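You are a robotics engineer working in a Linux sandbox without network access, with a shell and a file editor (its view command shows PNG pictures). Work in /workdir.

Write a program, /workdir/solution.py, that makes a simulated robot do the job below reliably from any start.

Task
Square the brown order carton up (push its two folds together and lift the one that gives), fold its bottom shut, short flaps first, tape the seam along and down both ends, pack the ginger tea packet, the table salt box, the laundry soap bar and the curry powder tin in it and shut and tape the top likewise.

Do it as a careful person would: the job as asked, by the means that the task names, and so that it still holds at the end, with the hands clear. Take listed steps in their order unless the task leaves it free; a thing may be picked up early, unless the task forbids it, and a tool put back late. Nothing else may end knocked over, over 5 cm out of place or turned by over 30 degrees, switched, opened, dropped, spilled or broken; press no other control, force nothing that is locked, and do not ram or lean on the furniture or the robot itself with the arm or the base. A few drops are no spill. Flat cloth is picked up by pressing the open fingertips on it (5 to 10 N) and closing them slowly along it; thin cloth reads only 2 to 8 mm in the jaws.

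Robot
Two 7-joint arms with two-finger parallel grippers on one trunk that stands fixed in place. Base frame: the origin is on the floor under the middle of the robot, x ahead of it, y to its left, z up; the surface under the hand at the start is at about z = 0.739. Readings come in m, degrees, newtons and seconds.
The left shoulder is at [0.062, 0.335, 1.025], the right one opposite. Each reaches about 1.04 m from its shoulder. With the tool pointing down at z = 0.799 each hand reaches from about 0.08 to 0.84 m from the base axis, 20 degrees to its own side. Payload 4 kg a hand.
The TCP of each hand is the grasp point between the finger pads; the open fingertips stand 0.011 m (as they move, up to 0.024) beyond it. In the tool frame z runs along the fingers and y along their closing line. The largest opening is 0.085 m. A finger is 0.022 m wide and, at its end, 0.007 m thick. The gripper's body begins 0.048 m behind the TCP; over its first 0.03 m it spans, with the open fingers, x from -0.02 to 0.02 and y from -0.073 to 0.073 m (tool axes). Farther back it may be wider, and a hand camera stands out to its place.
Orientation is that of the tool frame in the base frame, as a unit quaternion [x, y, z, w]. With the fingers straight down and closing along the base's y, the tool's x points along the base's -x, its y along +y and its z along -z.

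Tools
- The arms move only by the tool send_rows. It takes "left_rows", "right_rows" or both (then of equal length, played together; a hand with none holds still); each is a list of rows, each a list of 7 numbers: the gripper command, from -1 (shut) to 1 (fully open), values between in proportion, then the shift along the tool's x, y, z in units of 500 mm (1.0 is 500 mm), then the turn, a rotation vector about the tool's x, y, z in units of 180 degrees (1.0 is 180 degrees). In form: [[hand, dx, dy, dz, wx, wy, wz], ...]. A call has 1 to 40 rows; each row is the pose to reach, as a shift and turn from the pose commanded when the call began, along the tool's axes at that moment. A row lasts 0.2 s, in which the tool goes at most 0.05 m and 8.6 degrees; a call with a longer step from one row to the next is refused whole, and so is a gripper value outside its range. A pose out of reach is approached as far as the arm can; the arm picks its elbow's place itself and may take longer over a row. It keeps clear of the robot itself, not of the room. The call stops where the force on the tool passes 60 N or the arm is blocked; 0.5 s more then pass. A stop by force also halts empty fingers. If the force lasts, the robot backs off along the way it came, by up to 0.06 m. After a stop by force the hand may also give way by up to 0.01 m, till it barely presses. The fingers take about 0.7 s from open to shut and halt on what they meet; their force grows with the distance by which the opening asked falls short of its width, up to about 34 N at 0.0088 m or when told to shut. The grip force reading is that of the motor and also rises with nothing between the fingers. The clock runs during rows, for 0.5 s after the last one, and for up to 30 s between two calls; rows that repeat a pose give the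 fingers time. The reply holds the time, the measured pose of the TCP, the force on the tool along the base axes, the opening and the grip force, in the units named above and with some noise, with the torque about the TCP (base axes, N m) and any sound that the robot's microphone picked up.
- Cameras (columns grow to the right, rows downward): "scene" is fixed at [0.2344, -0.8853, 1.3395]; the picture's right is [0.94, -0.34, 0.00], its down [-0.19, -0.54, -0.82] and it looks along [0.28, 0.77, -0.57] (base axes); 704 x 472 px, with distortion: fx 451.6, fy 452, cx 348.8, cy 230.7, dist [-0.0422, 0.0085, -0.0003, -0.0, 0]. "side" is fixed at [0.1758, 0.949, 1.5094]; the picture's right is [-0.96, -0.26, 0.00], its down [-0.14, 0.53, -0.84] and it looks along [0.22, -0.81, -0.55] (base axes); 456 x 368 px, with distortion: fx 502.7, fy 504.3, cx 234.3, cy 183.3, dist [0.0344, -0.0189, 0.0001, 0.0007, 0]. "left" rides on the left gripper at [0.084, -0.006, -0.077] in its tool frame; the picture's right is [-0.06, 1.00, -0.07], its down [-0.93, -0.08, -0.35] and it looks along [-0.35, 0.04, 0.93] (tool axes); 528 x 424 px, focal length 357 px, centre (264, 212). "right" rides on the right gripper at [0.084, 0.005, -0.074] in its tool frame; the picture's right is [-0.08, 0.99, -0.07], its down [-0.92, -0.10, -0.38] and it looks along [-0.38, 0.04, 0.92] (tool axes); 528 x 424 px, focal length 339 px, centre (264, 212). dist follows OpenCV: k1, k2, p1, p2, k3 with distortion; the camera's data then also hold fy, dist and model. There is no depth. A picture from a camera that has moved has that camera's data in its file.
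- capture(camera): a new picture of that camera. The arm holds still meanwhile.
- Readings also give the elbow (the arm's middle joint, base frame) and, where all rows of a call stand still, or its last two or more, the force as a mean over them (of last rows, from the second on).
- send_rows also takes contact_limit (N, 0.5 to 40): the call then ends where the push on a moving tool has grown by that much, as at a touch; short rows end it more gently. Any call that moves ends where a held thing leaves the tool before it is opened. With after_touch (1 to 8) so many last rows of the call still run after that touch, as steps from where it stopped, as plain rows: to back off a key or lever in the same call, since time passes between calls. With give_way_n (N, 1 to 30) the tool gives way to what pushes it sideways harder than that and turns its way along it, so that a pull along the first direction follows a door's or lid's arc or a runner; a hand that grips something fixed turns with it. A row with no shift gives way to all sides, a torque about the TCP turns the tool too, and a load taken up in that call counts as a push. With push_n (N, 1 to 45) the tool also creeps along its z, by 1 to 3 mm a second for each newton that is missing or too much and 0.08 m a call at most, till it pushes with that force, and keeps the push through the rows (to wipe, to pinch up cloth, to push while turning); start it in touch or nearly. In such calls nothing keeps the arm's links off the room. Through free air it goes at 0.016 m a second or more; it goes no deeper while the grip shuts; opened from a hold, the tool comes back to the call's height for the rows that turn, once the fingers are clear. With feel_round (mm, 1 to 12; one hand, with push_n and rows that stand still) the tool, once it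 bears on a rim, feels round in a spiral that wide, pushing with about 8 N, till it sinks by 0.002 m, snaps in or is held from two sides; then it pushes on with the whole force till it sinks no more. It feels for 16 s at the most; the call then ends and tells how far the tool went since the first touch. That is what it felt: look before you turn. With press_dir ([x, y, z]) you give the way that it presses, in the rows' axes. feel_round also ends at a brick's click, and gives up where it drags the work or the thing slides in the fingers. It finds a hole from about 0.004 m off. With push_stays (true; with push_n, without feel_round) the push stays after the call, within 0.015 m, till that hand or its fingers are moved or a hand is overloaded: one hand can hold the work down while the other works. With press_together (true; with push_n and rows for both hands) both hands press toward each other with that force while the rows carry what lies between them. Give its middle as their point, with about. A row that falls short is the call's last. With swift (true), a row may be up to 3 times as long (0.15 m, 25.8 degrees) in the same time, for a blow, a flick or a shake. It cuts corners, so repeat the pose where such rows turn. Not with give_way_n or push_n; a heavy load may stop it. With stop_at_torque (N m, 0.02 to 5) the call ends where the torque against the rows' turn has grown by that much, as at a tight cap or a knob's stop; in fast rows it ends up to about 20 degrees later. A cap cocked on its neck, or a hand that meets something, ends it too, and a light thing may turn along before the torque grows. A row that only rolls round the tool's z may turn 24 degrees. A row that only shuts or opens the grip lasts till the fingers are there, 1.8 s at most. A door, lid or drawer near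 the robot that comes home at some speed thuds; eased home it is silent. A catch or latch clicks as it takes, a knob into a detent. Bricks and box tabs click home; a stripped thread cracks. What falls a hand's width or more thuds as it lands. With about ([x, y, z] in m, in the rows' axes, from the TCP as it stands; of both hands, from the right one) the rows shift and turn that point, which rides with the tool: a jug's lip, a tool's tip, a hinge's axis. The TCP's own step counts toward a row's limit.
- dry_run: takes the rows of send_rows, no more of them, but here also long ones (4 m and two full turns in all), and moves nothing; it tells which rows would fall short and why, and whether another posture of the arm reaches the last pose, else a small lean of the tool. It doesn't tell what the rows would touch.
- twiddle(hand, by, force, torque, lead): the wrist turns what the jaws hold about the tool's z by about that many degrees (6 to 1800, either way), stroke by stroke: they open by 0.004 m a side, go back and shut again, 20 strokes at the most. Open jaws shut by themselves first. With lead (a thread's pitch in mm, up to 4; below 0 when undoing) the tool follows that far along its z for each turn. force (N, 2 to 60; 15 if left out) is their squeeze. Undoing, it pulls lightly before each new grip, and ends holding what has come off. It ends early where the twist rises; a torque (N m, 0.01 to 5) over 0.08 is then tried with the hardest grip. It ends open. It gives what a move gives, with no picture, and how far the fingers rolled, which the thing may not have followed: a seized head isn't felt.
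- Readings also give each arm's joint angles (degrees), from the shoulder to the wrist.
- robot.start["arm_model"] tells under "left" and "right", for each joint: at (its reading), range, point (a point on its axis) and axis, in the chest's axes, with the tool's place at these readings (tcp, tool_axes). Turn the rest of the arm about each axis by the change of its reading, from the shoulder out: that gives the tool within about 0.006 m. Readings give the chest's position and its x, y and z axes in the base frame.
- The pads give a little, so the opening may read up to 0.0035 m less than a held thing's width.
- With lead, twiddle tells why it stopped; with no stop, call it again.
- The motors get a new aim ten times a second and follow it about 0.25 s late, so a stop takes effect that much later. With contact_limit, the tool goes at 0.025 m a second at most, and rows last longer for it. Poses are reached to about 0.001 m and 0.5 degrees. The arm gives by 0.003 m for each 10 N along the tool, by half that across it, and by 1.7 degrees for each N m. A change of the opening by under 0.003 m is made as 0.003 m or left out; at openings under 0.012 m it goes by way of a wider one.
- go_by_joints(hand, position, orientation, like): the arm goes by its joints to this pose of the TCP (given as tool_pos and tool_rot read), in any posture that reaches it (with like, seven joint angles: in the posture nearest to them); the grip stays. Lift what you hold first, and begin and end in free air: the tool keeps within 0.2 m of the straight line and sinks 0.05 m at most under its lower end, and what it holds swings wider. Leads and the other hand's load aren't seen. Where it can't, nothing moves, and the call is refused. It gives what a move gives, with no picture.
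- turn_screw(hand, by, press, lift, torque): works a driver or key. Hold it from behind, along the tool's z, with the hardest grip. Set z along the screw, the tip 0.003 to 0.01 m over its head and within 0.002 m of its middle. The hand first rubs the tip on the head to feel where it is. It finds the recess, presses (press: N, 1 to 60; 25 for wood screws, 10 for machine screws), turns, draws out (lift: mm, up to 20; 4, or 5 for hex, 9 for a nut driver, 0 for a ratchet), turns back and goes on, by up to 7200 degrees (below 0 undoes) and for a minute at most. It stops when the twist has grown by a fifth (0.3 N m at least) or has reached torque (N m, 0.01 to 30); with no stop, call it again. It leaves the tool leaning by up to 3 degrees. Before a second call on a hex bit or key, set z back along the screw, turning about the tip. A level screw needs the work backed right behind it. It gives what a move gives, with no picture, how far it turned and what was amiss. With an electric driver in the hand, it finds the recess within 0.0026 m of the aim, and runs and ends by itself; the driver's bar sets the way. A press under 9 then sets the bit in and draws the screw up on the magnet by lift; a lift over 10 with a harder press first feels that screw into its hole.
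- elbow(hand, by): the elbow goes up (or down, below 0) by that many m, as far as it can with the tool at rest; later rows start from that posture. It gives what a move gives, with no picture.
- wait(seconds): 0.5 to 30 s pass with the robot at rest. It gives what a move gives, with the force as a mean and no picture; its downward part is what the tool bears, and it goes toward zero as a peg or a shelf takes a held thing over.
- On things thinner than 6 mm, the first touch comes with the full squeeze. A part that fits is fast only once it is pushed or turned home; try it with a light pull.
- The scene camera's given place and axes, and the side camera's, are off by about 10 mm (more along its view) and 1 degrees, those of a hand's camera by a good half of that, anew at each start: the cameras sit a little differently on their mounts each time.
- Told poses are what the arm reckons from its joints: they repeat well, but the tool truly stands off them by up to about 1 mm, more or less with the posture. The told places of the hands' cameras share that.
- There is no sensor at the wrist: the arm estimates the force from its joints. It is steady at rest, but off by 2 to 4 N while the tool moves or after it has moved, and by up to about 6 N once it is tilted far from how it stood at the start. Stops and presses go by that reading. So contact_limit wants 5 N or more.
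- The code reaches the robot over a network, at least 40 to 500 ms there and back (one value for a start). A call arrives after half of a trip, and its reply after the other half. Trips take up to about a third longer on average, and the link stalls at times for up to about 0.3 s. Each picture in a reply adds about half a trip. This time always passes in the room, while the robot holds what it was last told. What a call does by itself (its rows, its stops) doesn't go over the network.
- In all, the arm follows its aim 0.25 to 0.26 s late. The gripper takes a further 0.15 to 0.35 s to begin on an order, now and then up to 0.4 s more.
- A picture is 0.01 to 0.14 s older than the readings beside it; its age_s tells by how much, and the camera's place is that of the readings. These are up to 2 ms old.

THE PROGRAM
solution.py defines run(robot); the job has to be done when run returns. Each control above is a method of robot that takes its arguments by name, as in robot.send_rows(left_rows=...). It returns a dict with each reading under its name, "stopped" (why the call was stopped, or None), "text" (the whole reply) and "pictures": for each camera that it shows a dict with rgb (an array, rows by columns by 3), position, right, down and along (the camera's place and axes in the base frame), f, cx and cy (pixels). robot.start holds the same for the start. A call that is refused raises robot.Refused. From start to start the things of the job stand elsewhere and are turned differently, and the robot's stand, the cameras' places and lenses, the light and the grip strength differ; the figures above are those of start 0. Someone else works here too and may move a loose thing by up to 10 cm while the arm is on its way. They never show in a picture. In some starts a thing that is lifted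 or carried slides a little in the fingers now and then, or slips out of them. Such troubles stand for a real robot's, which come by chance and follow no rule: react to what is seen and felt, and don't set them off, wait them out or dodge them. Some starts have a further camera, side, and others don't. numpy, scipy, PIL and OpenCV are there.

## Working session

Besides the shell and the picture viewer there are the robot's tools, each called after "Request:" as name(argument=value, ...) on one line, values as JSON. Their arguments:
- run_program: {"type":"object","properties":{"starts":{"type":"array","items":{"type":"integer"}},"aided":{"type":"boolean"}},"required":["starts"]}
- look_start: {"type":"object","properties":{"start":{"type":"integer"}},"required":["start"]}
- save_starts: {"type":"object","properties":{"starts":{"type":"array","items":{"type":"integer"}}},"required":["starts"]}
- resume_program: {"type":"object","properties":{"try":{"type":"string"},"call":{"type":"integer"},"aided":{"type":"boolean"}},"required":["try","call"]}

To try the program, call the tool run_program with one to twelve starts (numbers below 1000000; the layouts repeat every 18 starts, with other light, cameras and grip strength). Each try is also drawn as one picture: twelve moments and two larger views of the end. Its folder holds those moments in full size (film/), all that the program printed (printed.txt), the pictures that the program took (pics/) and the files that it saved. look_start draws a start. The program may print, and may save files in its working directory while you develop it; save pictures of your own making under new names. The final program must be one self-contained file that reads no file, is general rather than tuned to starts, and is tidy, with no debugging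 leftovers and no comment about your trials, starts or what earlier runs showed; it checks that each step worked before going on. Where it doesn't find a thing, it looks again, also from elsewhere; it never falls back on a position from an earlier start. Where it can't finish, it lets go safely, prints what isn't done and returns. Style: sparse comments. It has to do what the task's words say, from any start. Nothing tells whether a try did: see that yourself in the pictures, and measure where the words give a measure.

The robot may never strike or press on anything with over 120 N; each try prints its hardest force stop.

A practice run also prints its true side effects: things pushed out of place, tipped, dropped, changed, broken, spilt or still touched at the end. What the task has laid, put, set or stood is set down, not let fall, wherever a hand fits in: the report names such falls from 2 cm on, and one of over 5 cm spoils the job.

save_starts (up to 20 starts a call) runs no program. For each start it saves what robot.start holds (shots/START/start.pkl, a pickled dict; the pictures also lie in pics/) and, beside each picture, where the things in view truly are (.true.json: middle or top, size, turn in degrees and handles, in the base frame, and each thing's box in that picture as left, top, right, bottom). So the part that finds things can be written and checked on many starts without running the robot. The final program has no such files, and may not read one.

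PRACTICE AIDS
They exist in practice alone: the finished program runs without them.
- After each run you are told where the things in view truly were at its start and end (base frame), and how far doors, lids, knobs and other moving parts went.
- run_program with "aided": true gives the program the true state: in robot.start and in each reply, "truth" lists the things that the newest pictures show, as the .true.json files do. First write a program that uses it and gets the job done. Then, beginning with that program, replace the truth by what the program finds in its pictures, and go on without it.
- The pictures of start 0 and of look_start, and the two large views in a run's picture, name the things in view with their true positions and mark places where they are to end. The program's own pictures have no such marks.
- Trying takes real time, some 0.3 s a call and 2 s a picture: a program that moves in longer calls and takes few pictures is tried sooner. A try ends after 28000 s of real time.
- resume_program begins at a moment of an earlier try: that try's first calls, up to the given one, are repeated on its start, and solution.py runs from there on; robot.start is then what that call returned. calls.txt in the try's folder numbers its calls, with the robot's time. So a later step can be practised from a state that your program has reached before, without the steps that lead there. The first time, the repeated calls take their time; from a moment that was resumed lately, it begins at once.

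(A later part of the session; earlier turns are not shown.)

View /workdir/v/a.png

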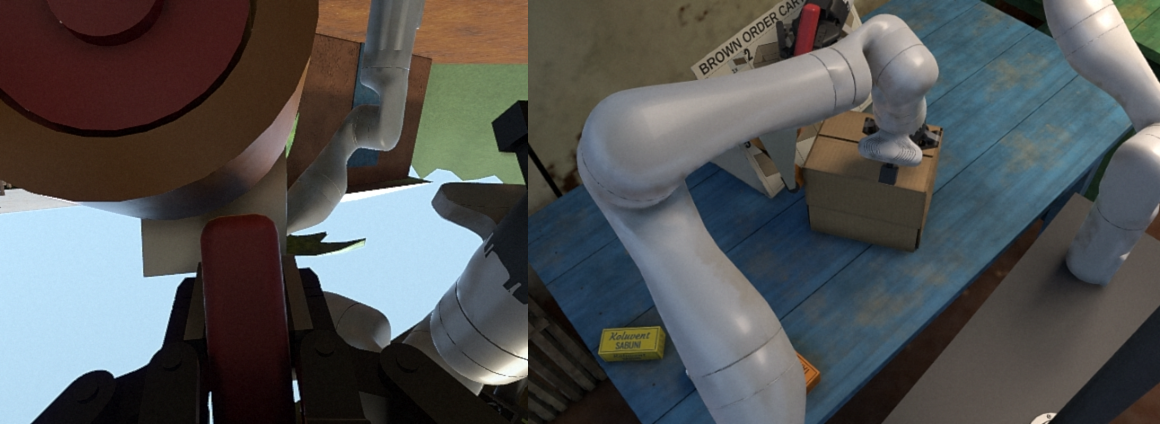

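```bash
cd /workdir && wc -l src/*.py dev/hook.py && cat src/d_job.py
```

```text
  275 src/a_geo.py
  179 src/b_bot.py
  358 src/c_eyes.py
  569 src/d_job.py
  204 dev/hook.py
 1585 total


class Job:
    def __init__(self, robot):
        self.bot = Bot(robot)
        self.eyes = Eyes(self.bot)
        self.things = self.bot.things
        self.station = self.seam = self.slope = self.gun_place = None
        self.pushes = 0
        self.loose = list(GOODS)
        self.stacks = {1: [], -1: []}
        self.taped = [False, False]

    @property
    def carton(self):
        return self.things[CARTON]

    def steps(self):
        """What is to be done, how, and how to tell that it is done."""
        return [('find the things', self.survey, lambda: self.seam is not None),
                ('move the goods aside', self.make_room, lambda: not self.in_the_way()),
                ('draw the carton in', self.draw_in, lambda: self.placed(2, X)),
                ('square the carton up', self.square, lambda: self.carton.corner > 70),
                ('turn it bottom up', lambda: self.tumble(0), lambda: self.carton.R[2, 2] < -0.5),
                ('line it up', self.line_up, lambda: self.placed(0, self.seam)),
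                ('shut and tape the bottom', self.seal, self.sealed),
                ('turn it upright', lambda: self.tumble(1), lambda: self.carton.R[2, 2] > 0.5),
                ('line it up again', self.line_up, lambda: self.placed(0, self.seam)),
                ('spread the top flaps', self.spread, lambda: self.carton.lean() < -25),
                ('pack the goods', self.pack, lambda: not self.loose),
                ('shut and tape the top', self.seal, self.sealed)]

    def achieve(self, action, done):
        for _ in range(TRIES):
            if done():
                return
            try:
                action()
            except Trouble as trouble:
                print(f'Setback: {trouble}')
                self.withdraw()
            if self.seam is not None:
                self.eyes.find(CARTON)
        require(done(), f'{TRIES} tries did not do it')

    def withdraw(self):
        bot = self.bot
        for h in HANDS[::-1]:
            p, R = bot.aim[h]
            if p[2] < bot.table + 0.24:
                bot.attempt({h: (p + (Z - R[:, 2]) * 0.045, R)}, pace=0.015)
        self.eyes.park(*HANDS)

    def expect(self, *cartons):
        """The next look tells whether the carton has become one of these or is as it was."""
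        self.things[CARTON], *self.eyes.otherwise = *cartons, self.carton

    def placed(self, axis, way):
        return (np.linalg.norm((self.carton.centre - self.station)[:2]) < 0.025
                and abs(self.carton.R[:, axis] @ way) > cos_sin(8)[0])

    def sealed(self):
        return self.taped[self.carton.upper] and self.carton.lean() == 90

    def survey(self):
        bot, eyes = self.bot, self.eyes
        self.things.pop(CARTON, None)
        eyes.look_round()
        flat = next(eyes.leads(CARTON), None)
        require(flat, f'the {CARTON} is not to be seen')
        self.things[CARTON] = flat
        (above, on), = bot.best(lambda *style: [[self.on_flat('left', *style, z) for z in (0.12, 0)]], *STANCES, jaw=SHUT)
        bot.travel([above, on], SHUT)
        self.level(self.feel(on, 0.02))
        bot.move(above)
        eyes.calibrate()
        eyes.look_round()
        eyes.find(CARTON, ['right'])
        for name in (LEAFLET, GUN):
            eyes.find(name, ['right'])
        eyes.park('right')
        for name in GOODS:
            eyes.find(name, ['left'])
        self.choose_station()

    def on_flat(self, h, lean, roll, height):
        """Shut fingertips over that hand's end of the flat carton."""
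        out = self.carton.R[:, 0] * self.bot.arm[h].side
        point = np.r_[(self.carton.centre + out * 0.13)[:2], self.bot.table + FLAT_TOP[h] + height]
        away = swung(X, Y, heading(point - self.bot.arm[h].shoulder))
        return {h: touching(frame(swung(-Z, away, lean), away) @ turn(Z, roll), point, Z)}

    def feel(self, step, doubt):
        """How much higher than expected the hand meets what lies under it."""
        bot, (h,) = self.bot, step
        bot.move(raised(step, doubt), pace=0.02, hold=2)
        require(bot.attempt(raised(step, -doubt - 0.004), pace=0.0015, contact_limit=7), 'the table is not to be felt')
        rise = bot.pose(h)[0][2] - step[h][0][2]
        bot.move(raised(step, rise + 0.005), hold=1)
        bot.settle(h, bot.aim[h])
        return rise

    def level(self, rise):
        self.bot.table += rise
        for thing in self.things.values():
            thing.centre = thing.centre + Z * rise

    def spots(self, edge, leaflet, gun):
        """Places on the table, and how much each lacks of that room to its edges, the leaflet and the tape gun."""
        grid = np.array([(x, y, self.bot.table + 0.02)
                         for x in np.arange(0.28, 0.76, 0.01) for y in np.arange(-0.4, 0.55, 0.01)])
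        return grid, (np.maximum(0, edge - self.eyes.to_edge(grid))
                      + np.maximum(0, leaflet - self.things[LEAFLET].distance(grid))
                      + np.maximum(0, gun - self.things[GUN].distance(grid)))

    def choose_station(self):
        """Settles where the carton is worked on, which way its seam runs, and how the tape gun is held."""
        bot = self.bot
        spots, lack = self.spots(0.14, 0.18, 0.27)
        off = np.linalg.norm(spots[:, :2] - HANDY, axis=1) / 0.1
        self.station = spots[(off ** 3 + (lack / 0.005) ** 2).argmin()]
        tops = [np.r_[self.station[:2], bot.table + height] for height in (0.105, 0.18)]
        gun = self.things[GUN]

        def strain(choice):
            seam, slope = choice
            grasp = gun_grasp(slope)[0]
            return (sum(bot.rate(sum(self.taping(top, seam, grasp), []), SHUT, (CARTON, *GOODS)) for top in tops)
                    + bot.rate({'right': carried(grasp, 0, gun.centre, gun.R)}, SHUT, (GUN, CARTON)))

        seams = [swung(X, Y, deg) for deg in range(170, 226, 5)]
        self.seam, self.slope = min(itertools.product(seams, (100, 90, 80, 70)), key=strain)

    def crowding(self, name, points, room):
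        """How much these points lack of that room to the work, the flat carton and the other goods."""
        work = Box(self.station, np.eye(3), WORK_AREA)
        boxes = [work, self.carton] + [self.things[good] for good in GOODS if good != name]
        return sum(np.maximum(0, room - box.distance(points)) for box in boxes)

    def in_the_way(self):
        return [name for name in GOODS if self.crowding(name, self.things[name].spine(), 0.055).any()]

    def make_room(self):
        todo = self.in_the_way()
        while todo:
            name = self.easiest(todo)
            good = self.eyes.find(name, ['left'])
            spots, lack = self.spots(0.06, 0.13, 0.12)
            lack += self.crowding(name, spots, 0.1)
            spot = spots[(np.linalg.norm(spots - good.centre, axis=1) - spots[:, 1] * 0.5 + 100 * lack).argmin()]
            self.transfer(name, np.r_[spot[:2], self.bot.table], range(-180, 180, 45), 0.07)
            self.eyes.park('right')
            todo.remove(name)

    def draw_in(self):
        """Slides the flat carton under both hands' fingertips to the station."""
        bot, flat = self.bot, self.carton
        goal, yaw = np.r_[self.station[:2], flat.centre[2]], -heading(flat.R[:, 2])

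        def motion(h, *style):
            def at(s, height):
                to = flat.centre + s * (goal - flat.centre)
                return {h: carried(self.on_flat(h, *style, height)[h], flat.centre, to, turn(Z, yaw * s * s))}

            return [at(0, 0.1), at(0, 0.01)], [at(s, -DRAG) for s in np.linspace(0, 1, 9)], [at(1, 0.1)]

        phases = near, slide, leave = bot.each(motion, *STANCES, jaw=SHUT)
        bot.travel(sum(phases, []), SHUT)
        bot.move(near)
        bot.move(slide, pace=0.008, deg=3)
        bot.move(leave)
        self.things[CARTON] = flat.but(centre=goal, R=turn(Z, yaw) @ flat.R)

    def square(self):
        """The folds give only where the fingers' edges meet them at the height of the crease. Card springs back,
        so the corner is taken well past square."""
        bot, flat = self.bot, self.carton
        left, _, back = flat.R.T
        half, wall = HALF_LENGTH - SKIN, 2 * (HALF_WIDTH - SKIN)
        base = np.r_[flat.centre[:2], bot.table] + left * cos_sin(flat.corner)[0] * wall / 2
        rise = dict.fromkeys(HANDS, 0.0)

        def foot(corner):
            return base - left * np.interp(corner, [30, 90], [0, cos_sin(flat.corner)[0] * wall / 2])

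        def at(tilt, camera, corner, squeeze=0.0, press=0.005, away=0.0):
            up = swung(Z, -back, tilt * min(1, (corner - 2) / 40))
            R = frame(-swung(up, left, np.interp(corner, [30, 95], [6, 35])), left)
            prop = foot(corner) + left * (half + 2 * SKIN * cos_sin(corner)[1] - squeeze + away) + Z * (0.0016 + away)
            edge = foot(corner) - left * (half - squeeze) + Z * SKIN + swung(-left, Z, corner) * (wall - press)
            S = frame(-swung(up, -left, np.interp(corner, [30, 90], [10, 4])), back * camera)
            poses = touching(R, prop, left, Z), (edge - S @ [0, -np.sign(S[:, 1] @ left) * OPEN / 2, tip_length(OPEN)], S)
            return {h: shifted(pose, Z * rise[h]) for h, pose in zip(HANDS, poses)}

        def motion(*style):
            ready = at(*style, flat.corner, -0.012, 0)
            return ([raised(ready, 0.1)], [ready], [at(*style, flat.corner, 0.005, 0)],
                    [at(*style, 30, squeeze, 0) for squeeze in np.arange(0.006, 0.035, 0.004) if flat.corner < 20],
                    [at(*style, corner) for corner in range(45, 101, 5) if corner > flat.corner],
                    [at(*style, 100, away=0.15)], [at(*style, corner, away=0.15) for corner in range(104, 134, 4)],
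                    [at(*style, corner, 0, 0.002, 0.15) for corner in range(124, 75, -8)] + [at(*style, 74, 0, -0.06, 0.15)])

        jaw, styles = {'left': 0, 'right': OPEN}, ((0, -12, 12, 24), (1, -1))
        phases = bot.best(motion, *styles, jaw=jaw)
        bot.travel(sum(phases, []), jaw)
        self.eyes.confirm(CARTON, HANDS)
        if flat.corner < 20:
            felt = [self.feel(raised(only(h, phases[1])[0], -OFF_TABLE[h]), 0.006) for h in HANDS]
            self.level(np.mean(felt))
            rise.update(zip(HANDS, felt + np.array([0.5, 1]) * (0, 0.002, -0.002)[self.pushes % 3]))
            self.pushes += 1
        above, ready, touch, pushes, lift, leave, crease, ease = bot.best(motion, *styles, jaw=jaw)
        bot.move(ready, pace=0.015)
        self.expect(*(flat.but(centre=foot(corner) + swung(-left, Z, corner) * wall / 2 + Z * 2 * SKIN, corner=corner)
                      for corner in (84, 60, 35)))
        bot.move(touch, pace=0.003, hold=1)
        for push in pushes:
            bot.move(push, pace=0.01, hold=2)
            if sum((bot.pose(h)[0] - pushes[0][h][0]) @ swung(left, -Z, 12) * bot.arm[h].side for h in HANDS) < 0.015:
                break
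            if push is pushes[-1] or bot.force('left') @ left > 38:
                bot.move(touch + ready + above, pace=0.01)
                raise Trouble('the folds do not give')
        bot.move(lift, pace=0.01)
        bot.move(leave)
        bot.move(crease, pace=0.012, hold=14)
        bot.move(ease)

    def tumble(self, axis):
        """Clamps the carton between both hands and gives it a quarter turn about one of its level axes."""
        bot, carton = self.bot, self.carton
        side = carton.R[:, axis] * np.sign(carton.R[1, axis])
        ahead = np.cross(side, Z)
        yaw = turn(Z, 90 - heading(side))
        after = carton.but(R=yaw @ turn(side, 90) @ carton.R, corner=90)
        corners = after.panels().reshape(-1, 3)

        def place(roll, lift):
            R = yaw @ turn(side, roll)
            return np.r_[self.station[:2], bot.table + lift - (corners @ (R @ carton.R)[2]).min()], R

        def motion(h, roll, slope):
            n, up = side * bot.arm[h].side, swung(Z, ahead, roll)

            def clamp(apart, to=carton.centre, R=np.eye(3)):
                pose = touching(frame(-swung(n, up, slope), -up), carton.centre + n * (half + apart), n, gap=OPEN)
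                return {h: carried(pose, carton.centre, to, R)}

            return ([raised(clamp(0.04), 0.06), clamp(0.03)], [clamp(-CLAMP)],
                    [raised(clamp(-CLAMP), 0.025)] + [clamp(-CLAMP, *place(r, 0.025)) for r in range(0, 91, 10)],
                    [clamp(apart, *place(90, 0.001)) for apart in (-CLAMP, 0.02)], [clamp(0.045, *place(90, 0.06))])

        half = (HALF_LENGTH, HALF_WIDTH)[axis] + SKIN
        phases = near, close, carry, release, leave = bot.each(motion, range(-70, 1, 10), (15, 25, 40, 55), jaw=WIDE)
        bot.travel(sum(phases, []), WIDE)
        bot.move(near)
        bot.move(close, pace=0.005, hold=2)
        self.expect(after.but(centre=place(90, 0)[0]))
        why = bot.attempt(carry, pace=0.015, deg=5)
        if why:
            bot.move(carry[:1] + close + near[::-1], pace=0.01, deg=5)
            raise Trouble(why)
        bot.move(release, pace=0.005)
        bot.move(leave)

    def line_up(self):
        """Pinches both short flaps and turns the carton, held square, till its seam runs the way the tape will."""
        bot, carton = self.bot, self.carton
        end = carton.R[:, 0] * np.sign(carton.R[:, 0] @ (Y - self.seam))
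        wall = carton.R @ swung(-X, Y, carton.corner)
        skew, yaw = wrap(heading(carton.R[:, 1]) - heading(wall)), wrap(heading(-self.seam) - heading(end))
        goal = np.r_[self.station[:2], carton.centre[2]]
        jaw = dict.fromkeys(HANDS, 0.035)

        def motion(h, camera, lean):
            def at(s):
                R = turn(Z, s * (yaw + skew)) @ frame(-swung(Z, wall, lean), wall * camera)
                out = turn(Z, s * yaw) @ end * bot.arm[h].side
                tip = carton.centre + s * (goal - carton.centre) + out * HALF_LENGTH + Z * (SHORT_HINGE + FLAP - 0.028)
                return {h: (tip - R[:, 2] * tip_length(0), R)}

            return ([raised(at(0), 0.06), at(0)], [raised(at(s), 0.006) for s in np.linspace(0, 1, 13)] + [at(1)],
                    [raised(at(1), 0.06)])

        phases = near, carry, leave = bot.each(motion, (1, -1), range(-30, 31, 15), jaw=jaw)
        bot.travel(sum(phases, []), jaw)
        bot.move(near, pace=0.015, contact_limit=BUMP)
        bot.grip(**SHUT)
        self.expect(carton.but(centre=goal, R=turn(Z, yaw) @ carton.R, corner=90))
        try:
            require(all(bot.gap(h) > 0.002 for h in HANDS), 'the fingers missed a flap')
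            bot.move(carry, pace=0.015, deg=5)
        finally:
            bot.grip(**jaw)
        bot.move(leave)

    def stance(self):
        """The way that the tape runs along the standing carton, and the way to the robot's left across it."""
        seam = self.carton.R[:, 0] * np.sign(self.carton.R[:, 0] @ self.seam)
        return seam, np.cross(seam, Z)

    def seal(self):
        self.taped[self.carton.upper] = False
        if self.carton.lean() < 25:
            self.fold_short_flaps()
        self.fold_long_flaps()
        self.tape()
        self.taped[self.carton.upper] = True

    def fold_short_flaps(self):
        """Ends with the open right hand holding both of them down."""
        bot, carton = self.bot, self.carton
        seam, left = self.stance()

        def short(R, out, fold, reach, aside, **fingers):
            hinge = carton.centre + out * HALF_LENGTH + Z * SHORT_HINGE + aside
            return on_flap(R, hinge, out, fold, reach, **fingers)

        def motion(camera, lean, veer):
            spanning = frame(-swung(Z, -left, lean), -left * camera)
            outer = -np.sign(spanning[:, 1] @ seam)
            leaning = frame(-swung(Z, swung(seam, left, veer), 35), seam)

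            def at(near, far):
                return {'left': short(leaning, seam, near, np.interp(near, [0, 55], [0.055, 0.03]), -left * 0.03),
                        'right': short(spanning, -seam, far, 0.058, -left * 0.02, gap=OPEN, finger=outer)}

            folding = [at(max(fold, 1.5 * fold), min(fold, 44)) for fold in range(-16, 65, 8)]
            closing = [at(96, fold) for fold in range(54, 95, 10)]
            gone = {**closing[-1], 'left': shifted(closing[-1]['left'], leaning[:, 2] * -0.12)}
            return [raised(at(-25, -25), 0.07), at(-25, -25)], folding, closing, [gone]

        jaw = {'left': 0, 'right': OPEN}
        phases = near, folding, closing, gone = bot.best(motion, (1, -1), (0, 8), (0, 20, 35), jaw=jaw)
        bot.travel(sum(phases, []), jaw)
        bot.move(near)
        bot.move(folding, pace=0.012, hold=2)
        bot.insist('left', folding[-1])
        bot.move(only('right', closing), pace=0.012, hold=2)
        bot.insist('right', closing[-1])
        bot.move(only('left', gone))
        bot.insist('right', closing[-1])
        require(within(bot.pose('right'), closing[-1]['right'], 0.007), 'the short flaps do not go down')

    def fold_long_flaps(self):
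        """Ends with the left hand on the seam, holding both of them down."""
        bot, carton = self.bot, self.carton
        seam, left = self.stance()

        def motion(h, lean, camera):
            out = left * bot.arm[h].side
            R, hinge = frame(-swung(Z, out, lean), out * camera), carton.centre + out * HALF_WIDTH + Z * LONG_HINGE
            folding = [on_flap(R, hinge, out, -8, 0.055)]
            start = shifted(folding[0], out * 0.077 - Z * 0.011)
            for fold in range(0, 91, 10):
                # Bearing down on the flap's edge, rather than pushing its face, keeps the carton from tipping.
                on_edge = fold < 90 - lean
                reach = np.interp(fold, [0, 10, 60, 90], [FLAP, 0.072, 0.072, 0.065]) - (0 if on_edge else 0.015)
                point = hinge + swung(Z, -out, fold) * reach + swung(out, Z, fold) * SKIN
                folding.append((point - R @ [camera * (-0.004 if on_edge else 0.011), 0, tip_length(0)], R))
            phases = [shifted(start, Z * 0.06), start], folding + [shifted(folding[-1], -Z * HOLD_DOWN)]
            return [[{**bot.aim, h: pose} for pose in phase] for phase in phases]

        self.eyes.otherwise = [carton.folded(90, 50)]
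        for h in HANDS:
            near, folding = (only(h, phase) for phase in bot.best(motion, [h], (25, 35, 45), (1, -1), jaw={h: 0}))
            bot.travel(near + folding, SHUT)
            bot.move(near)
            bot.move(folding, pace=0.012, hold=8)
            if h == 'left':
                bot.move({'right': shifted(bot.aim['right'], Z * 0.11)}, pace=0.015)
            require(abs(bot.pose(h)[0][2] - folding[-2][h][0][2]) < 0.007, f'the {h} flap does not lie down')

        hold = self.taping(carton.top(), seam, gun_grasp(self.slope)[0])[0][0]['left']
        bot.move([{'left': shifted(bot.aim['left'], Z * 0.005)}, {'left': shifted(hold, Z * (HOLD_DOWN + 0.001))},
                  {'left': hold}], pace=0.006, deg=4, hold=2)
        bot.move({'right': shifted(bot.aim['right'], Z * 0.08 - left * 0.05)}, pace=0.015)
        self.things[CARTON] = carton.folded(90, 90)

    def taping(self, top, seam, grasp):
        """The left hand holds the flaps down; the right one rolls the gun up one end, along, and down the other."""
        left = np.cross(seam, Z)
        R = frame(-swung(Z, left, 25), left)
        edge = left * -0.011 * cos_sin(25)[0] - Z * HOLD_DOWN
        on_seam = touching(R, top + seam * 0.05 + left * 0.004 + edge, Z)
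        beside = touching(R, top + seam * 0.02 + left * 0.064 + edge, Z)
        end = HALF_LENGTH + SKIN
        wall, lid = ROLLER_RADIUS - WALL_PRESS, ROLLER_RADIUS - TOP_PRESS

        def at(hold, s, z, tilt):
            nose = -swung(Z, seam, tilt)
            G = frame(-left, nose)
            return {'left': hold, 'right': carried(grasp, ROLLER, top + seam * s + Z * z, G)}

        depths, sag = (-0.009, -0.028, -TAB), 0.005
        marks = [(s, lid, np.interp(s, [-0.085, 0.096], [5, 55])) for s in np.linspace(-0.075, 0.096, 9)]
        return ([at(on_seam, -end - 0.035, 0.04, 5), at(on_seam, -end - 0.024, -TAB, 5)],
                [at(on_seam, -end - wall, z, 5) for z in depths[::-1]],
                [at(on_seam, s, z, 5) for s, z in ((-end - ROLLER_RADIUS, 0.022), (-0.1, 0.022), (-0.1, lid))],
                [at(on_seam, *marks[0])],
                [at(pose, *marks[0]) for pose in (shifted(on_seam, Z * 0.025), shifted(beside, Z * 0.025), beside)],
                [at(beside, *mark) for mark in marks[1:]],
                [at(beside, end + lid * c, lid * s, 55) for c, s in map(cos_sin, (90, 60, 30, 0))],
                [at(beside, end + wall, z + sag, 55) for z in depths],
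                [at(beside, end + wall, sag - TAB, tilt) for tilt in range(47, 26, -5)])

    def tape(self):
        bot, eyes = self.bot, self.eyes
        eyes.otherwise = []
        carton = eyes.find(CARTON, ['right'])
        eyes.otherwise = [carton.folded(90, 50)]
        seam, left = self.stance()
        gun = eyes.find(GUN, ['right'])
        self.gun_place = self.gun_place or gun
        grasp, spheres = gun_grasp(self.slope)
        self.pick(GUN, {'right': carried(grasp, 0, gun.centre, gun.R)}, 0.05, 0, spheres)
        try:
            self.roll_tape(self.taping(carton.top(), seam, grasp), seam, grasp)
        finally:
            if bot.load['right']:
                away = seam * np.sign((roller(bot.aim['right'], grasp) - carton.centre) @ seam) * 0.035
                bot.move([{'right': shifted(bot.aim['right'], away + Z * rise)} for rise in (0.005, 0.14)], pace=0.015)
                bot.move({'left': shifted(bot.aim['left'], Z * 0.08 + left * 0.05)}, pace=0.015)
                self.put(GUN, {'right': carried(grasp, 0, self.gun_place.centre, self.gun_place.R)}, 0.07, 0.05)
                self.things[GUN], self.gun_place = self.gun_place, None

    def roll_tape(self, phases, seam, grasp):
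        """The tape is heard to rip off the roll for each stretch that sticks, and to snap when it is cut."""
        bot = self.bot
        near, up, over, start, swap, along, corner, down, cut = phases
        offset = seam * -0.008

        def go(steps):
            bot.move([{'right': shifted(step['right'], offset)} for step in steps], pace=0.005, deg=3, hold=2)

        def lay(lead, marks, way):
            for before, mark in zip(marks[:1] + marks, marks):
                bot.heard = ''
                for _ in range(8):
                    go(lead + [mark])
                    stuck = 'rip' in bot.heard
                    give = (roller(bot.aim['right'], grasp) - roller(bot.pose('right'), grasp)) @ way
                    print('   @', round(offset @ way * 1000), round(give * 1000), 'R' * bot.heard.count('rip'))
                    offset[:] += way * np.clip(ROLLER_GIVE - give, -0.002 if stuck else 0.0015, 0.003)
                    lead = [before] if give > ROLLER_GIVE and not stuck else []
                    if stuck:
                        break
                require(stuck and 'snap' not in bot.heard, 'the tape does not stick')

        require(abs(bot.gap('right') - 0.022) < 0.005, f'the {GUN} sits askew in the fingers')
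        bot.travel(only('right', sum(phases, [])), skip=(GUN,))
        bot.move(only('right', near), pace=0.02, hold=2)
        lay([], up, seam)
        lay(over, start, -Z)
        bot.move(only('left', swap), pace=0.015, hold=2)
        lay([], along, -Z)
        lay(corner, down, -seam)
        for step in cut:
            if 'snap' not in bot.heard:
                go([step])
        require('snap' in bot.heard, 'the tape was not cut')

    def spread(self):
        """Bends the long top flaps outward, so that a hand with its camera fits in."""
        bot, carton = self.bot, self.carton
        seam, left = self.stance()

        def motion(lean):
            def at(fold):
                return {h: on_flap(frame(-swung(Z, out, lean), out), carton.centre + out * HALF_WIDTH + Z * LONG_HINGE,
                                   -out, fold, 0.06) for h, out in zip(HANDS, (left, -left))}

            return ([raised(at(-12), 0.06), at(-12)], [at(fold) for fold in range(0, 81, 10)],
                    [at(fold) for fold in range(70, 19, -10)] + [raised(at(20), 0.06)])

        phases = near, bend, leave = bot.best(motion, (20, 30), jaw=SHUT)
        bot.travel(sum(phases, []), SHUT)
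        bot.move(near)
        self.expect(carton.folded(0, -45))
        bot.move(bend, pace=0.012, hold=12)
        bot.move(leave)

    def pick(self, name, take, opening, squeeze, spheres):
        bot, (h,) = self.bot, take
        bot.travel([raised(take, 0.09), take], {h: opening})
        self.eyes.confirm(name, [h])
        bot.move(take, pace=0.015, contact_limit=BUMP)
        bot.grip(**{h: squeeze})
        if not bot.holds(h):
            bot.grip(**{h: opening})
            raise Trouble(f'the fingers missed the {name}')
        bot.load[h] = spheres
        bot.move(raised(take, 0.07), pace=0.015, hold=2)

    def put(self, name, place, height, opening, leeway=0.04):
        bot, (h,) = self.bot, place
        bot.travel([raised(place, height), place], skip=(name,))
        bot.attempt(raised(place, -0.001), pace=0.01, contact_limit=BUMP)
        if bot.pose(h)[0][2] > place[h][0][2] + leeway:
            bot.move(raised(place, height), pace=0.015)
            raise Trouble(f'something is in the way of the {name}')
        bot.load[h] = []
        bot.grip(**{h: opening})
        bot.move(raised(place, height), pace=0.015)

    def grasp(self, name, h, twist, lean):
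        good = self.things[name]
        camera = turn(Z, twist) @ good.R[:, 0]
        R = frame(-swung(Z, -camera, lean), camera)
        return {h: (good.centre + Z * (good.half[2] - 0.021) - R[:, 2] * tip_length(2 * good.half[1]), R)}

    def easiest(self, names):
        def effort(name):
            jaw = dict.fromkeys(HANDS, 2 * self.things[name].half[1] + 0.014)
            return min(self.bot.rate(self.grasp(name, h, twist, 0), jaw, (name,)) for h in HANDS for twist in twists(name))

        return min(names, key=effort)

    def transfer(self, name, foot, headings, lift, skip=()):
        bot, good = self.bot, self.things[name]
        width, goal = 2 * good.half[1], foot + Z * good.half[2]
        opening = width + 0.014

        def motion(h, twist, lean, facing):
            take = self.grasp(name, h, twist, lean)
            place = {h: carried(take[h], good.centre, goal, turn(Z, facing - heading(take[h][1][:, 0])))}
            return [raised(take, 0.07), take], [raised(place, lift), place]

        (_, take), (_, place) = bot.best(motion, HANDS, twists(name), (0, 5, 10), headings,
                                         jaw=dict.fromkeys(HANDS, opening), skip=(name, *skip))
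        h, = take
        self.eyes.park(other(h))
        self.pick(name, take, opening, width - 0.003, [(x, 0, 0.02, 0.032) for x in (-0.03, 0, 0.03)])
        try:
            self.put(name, place, lift, width + 0.007, 0.012)
        finally:
            if bot.load[h]:
                self.put(name, take, 0.07, width + 0.007)
        self.things[name] = good.but(centre=goal, R=place[h][1] @ take[h][1].T @ good.R)

    def pack(self):
        """Two stacks, layer by layer: the tallest thing shares one with the lowest, and the tin bears nothing."""
        while self.loose:
            order = sorted(GOODS, key=lambda good: self.things[good].half[2])
            mate = dict(zip(order, order[::-1]))
            name = self.easiest([good for good in self.loose if good != TIN and mate[good] in self.loose] or self.loose)
            end = min(self.stacks, key=lambda e: (self.stacks[e] != [mate[name]], len(self.stacks[e])))
            self.eyes.find(name, ['left'])
            seam, left = self.stance()
            height = 4 * SKIN + sum(2 * self.things[good].half[2] for good in self.stacks[end])
            foot = np.r_[(self.carton.centre + seam * end * 0.039)[:2], self.bot.table + height]
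            self.transfer(name, foot, (heading(left), heading(-left)), 0.21 - height, (CARTON, *GOODS.keys() - self.loose))
            if self.eyes.find(CARTON).but(folds=((90, 90), (0, 0))).distance(self.things[name].centre) < 0:
                self.loose.remove(name)
                self.stacks[end].append(name)


def run(robot):
    job = Job(robot)
    steps = job.steps()
    for k, (task, action, done) in enumerate(steps):
        try:
            job.achieve(action, done)
        except (Trouble, robot.Refused) as trouble:
            print(f'Could not {task} ({trouble}). Not done: ' + ', '.join(step[0] for step in steps[k:]) + '.')
            with contextlib.suppress(Trouble, robot.Refused):
                job.withdraw()
            return
    print('The carton is packed and sealed.')
```

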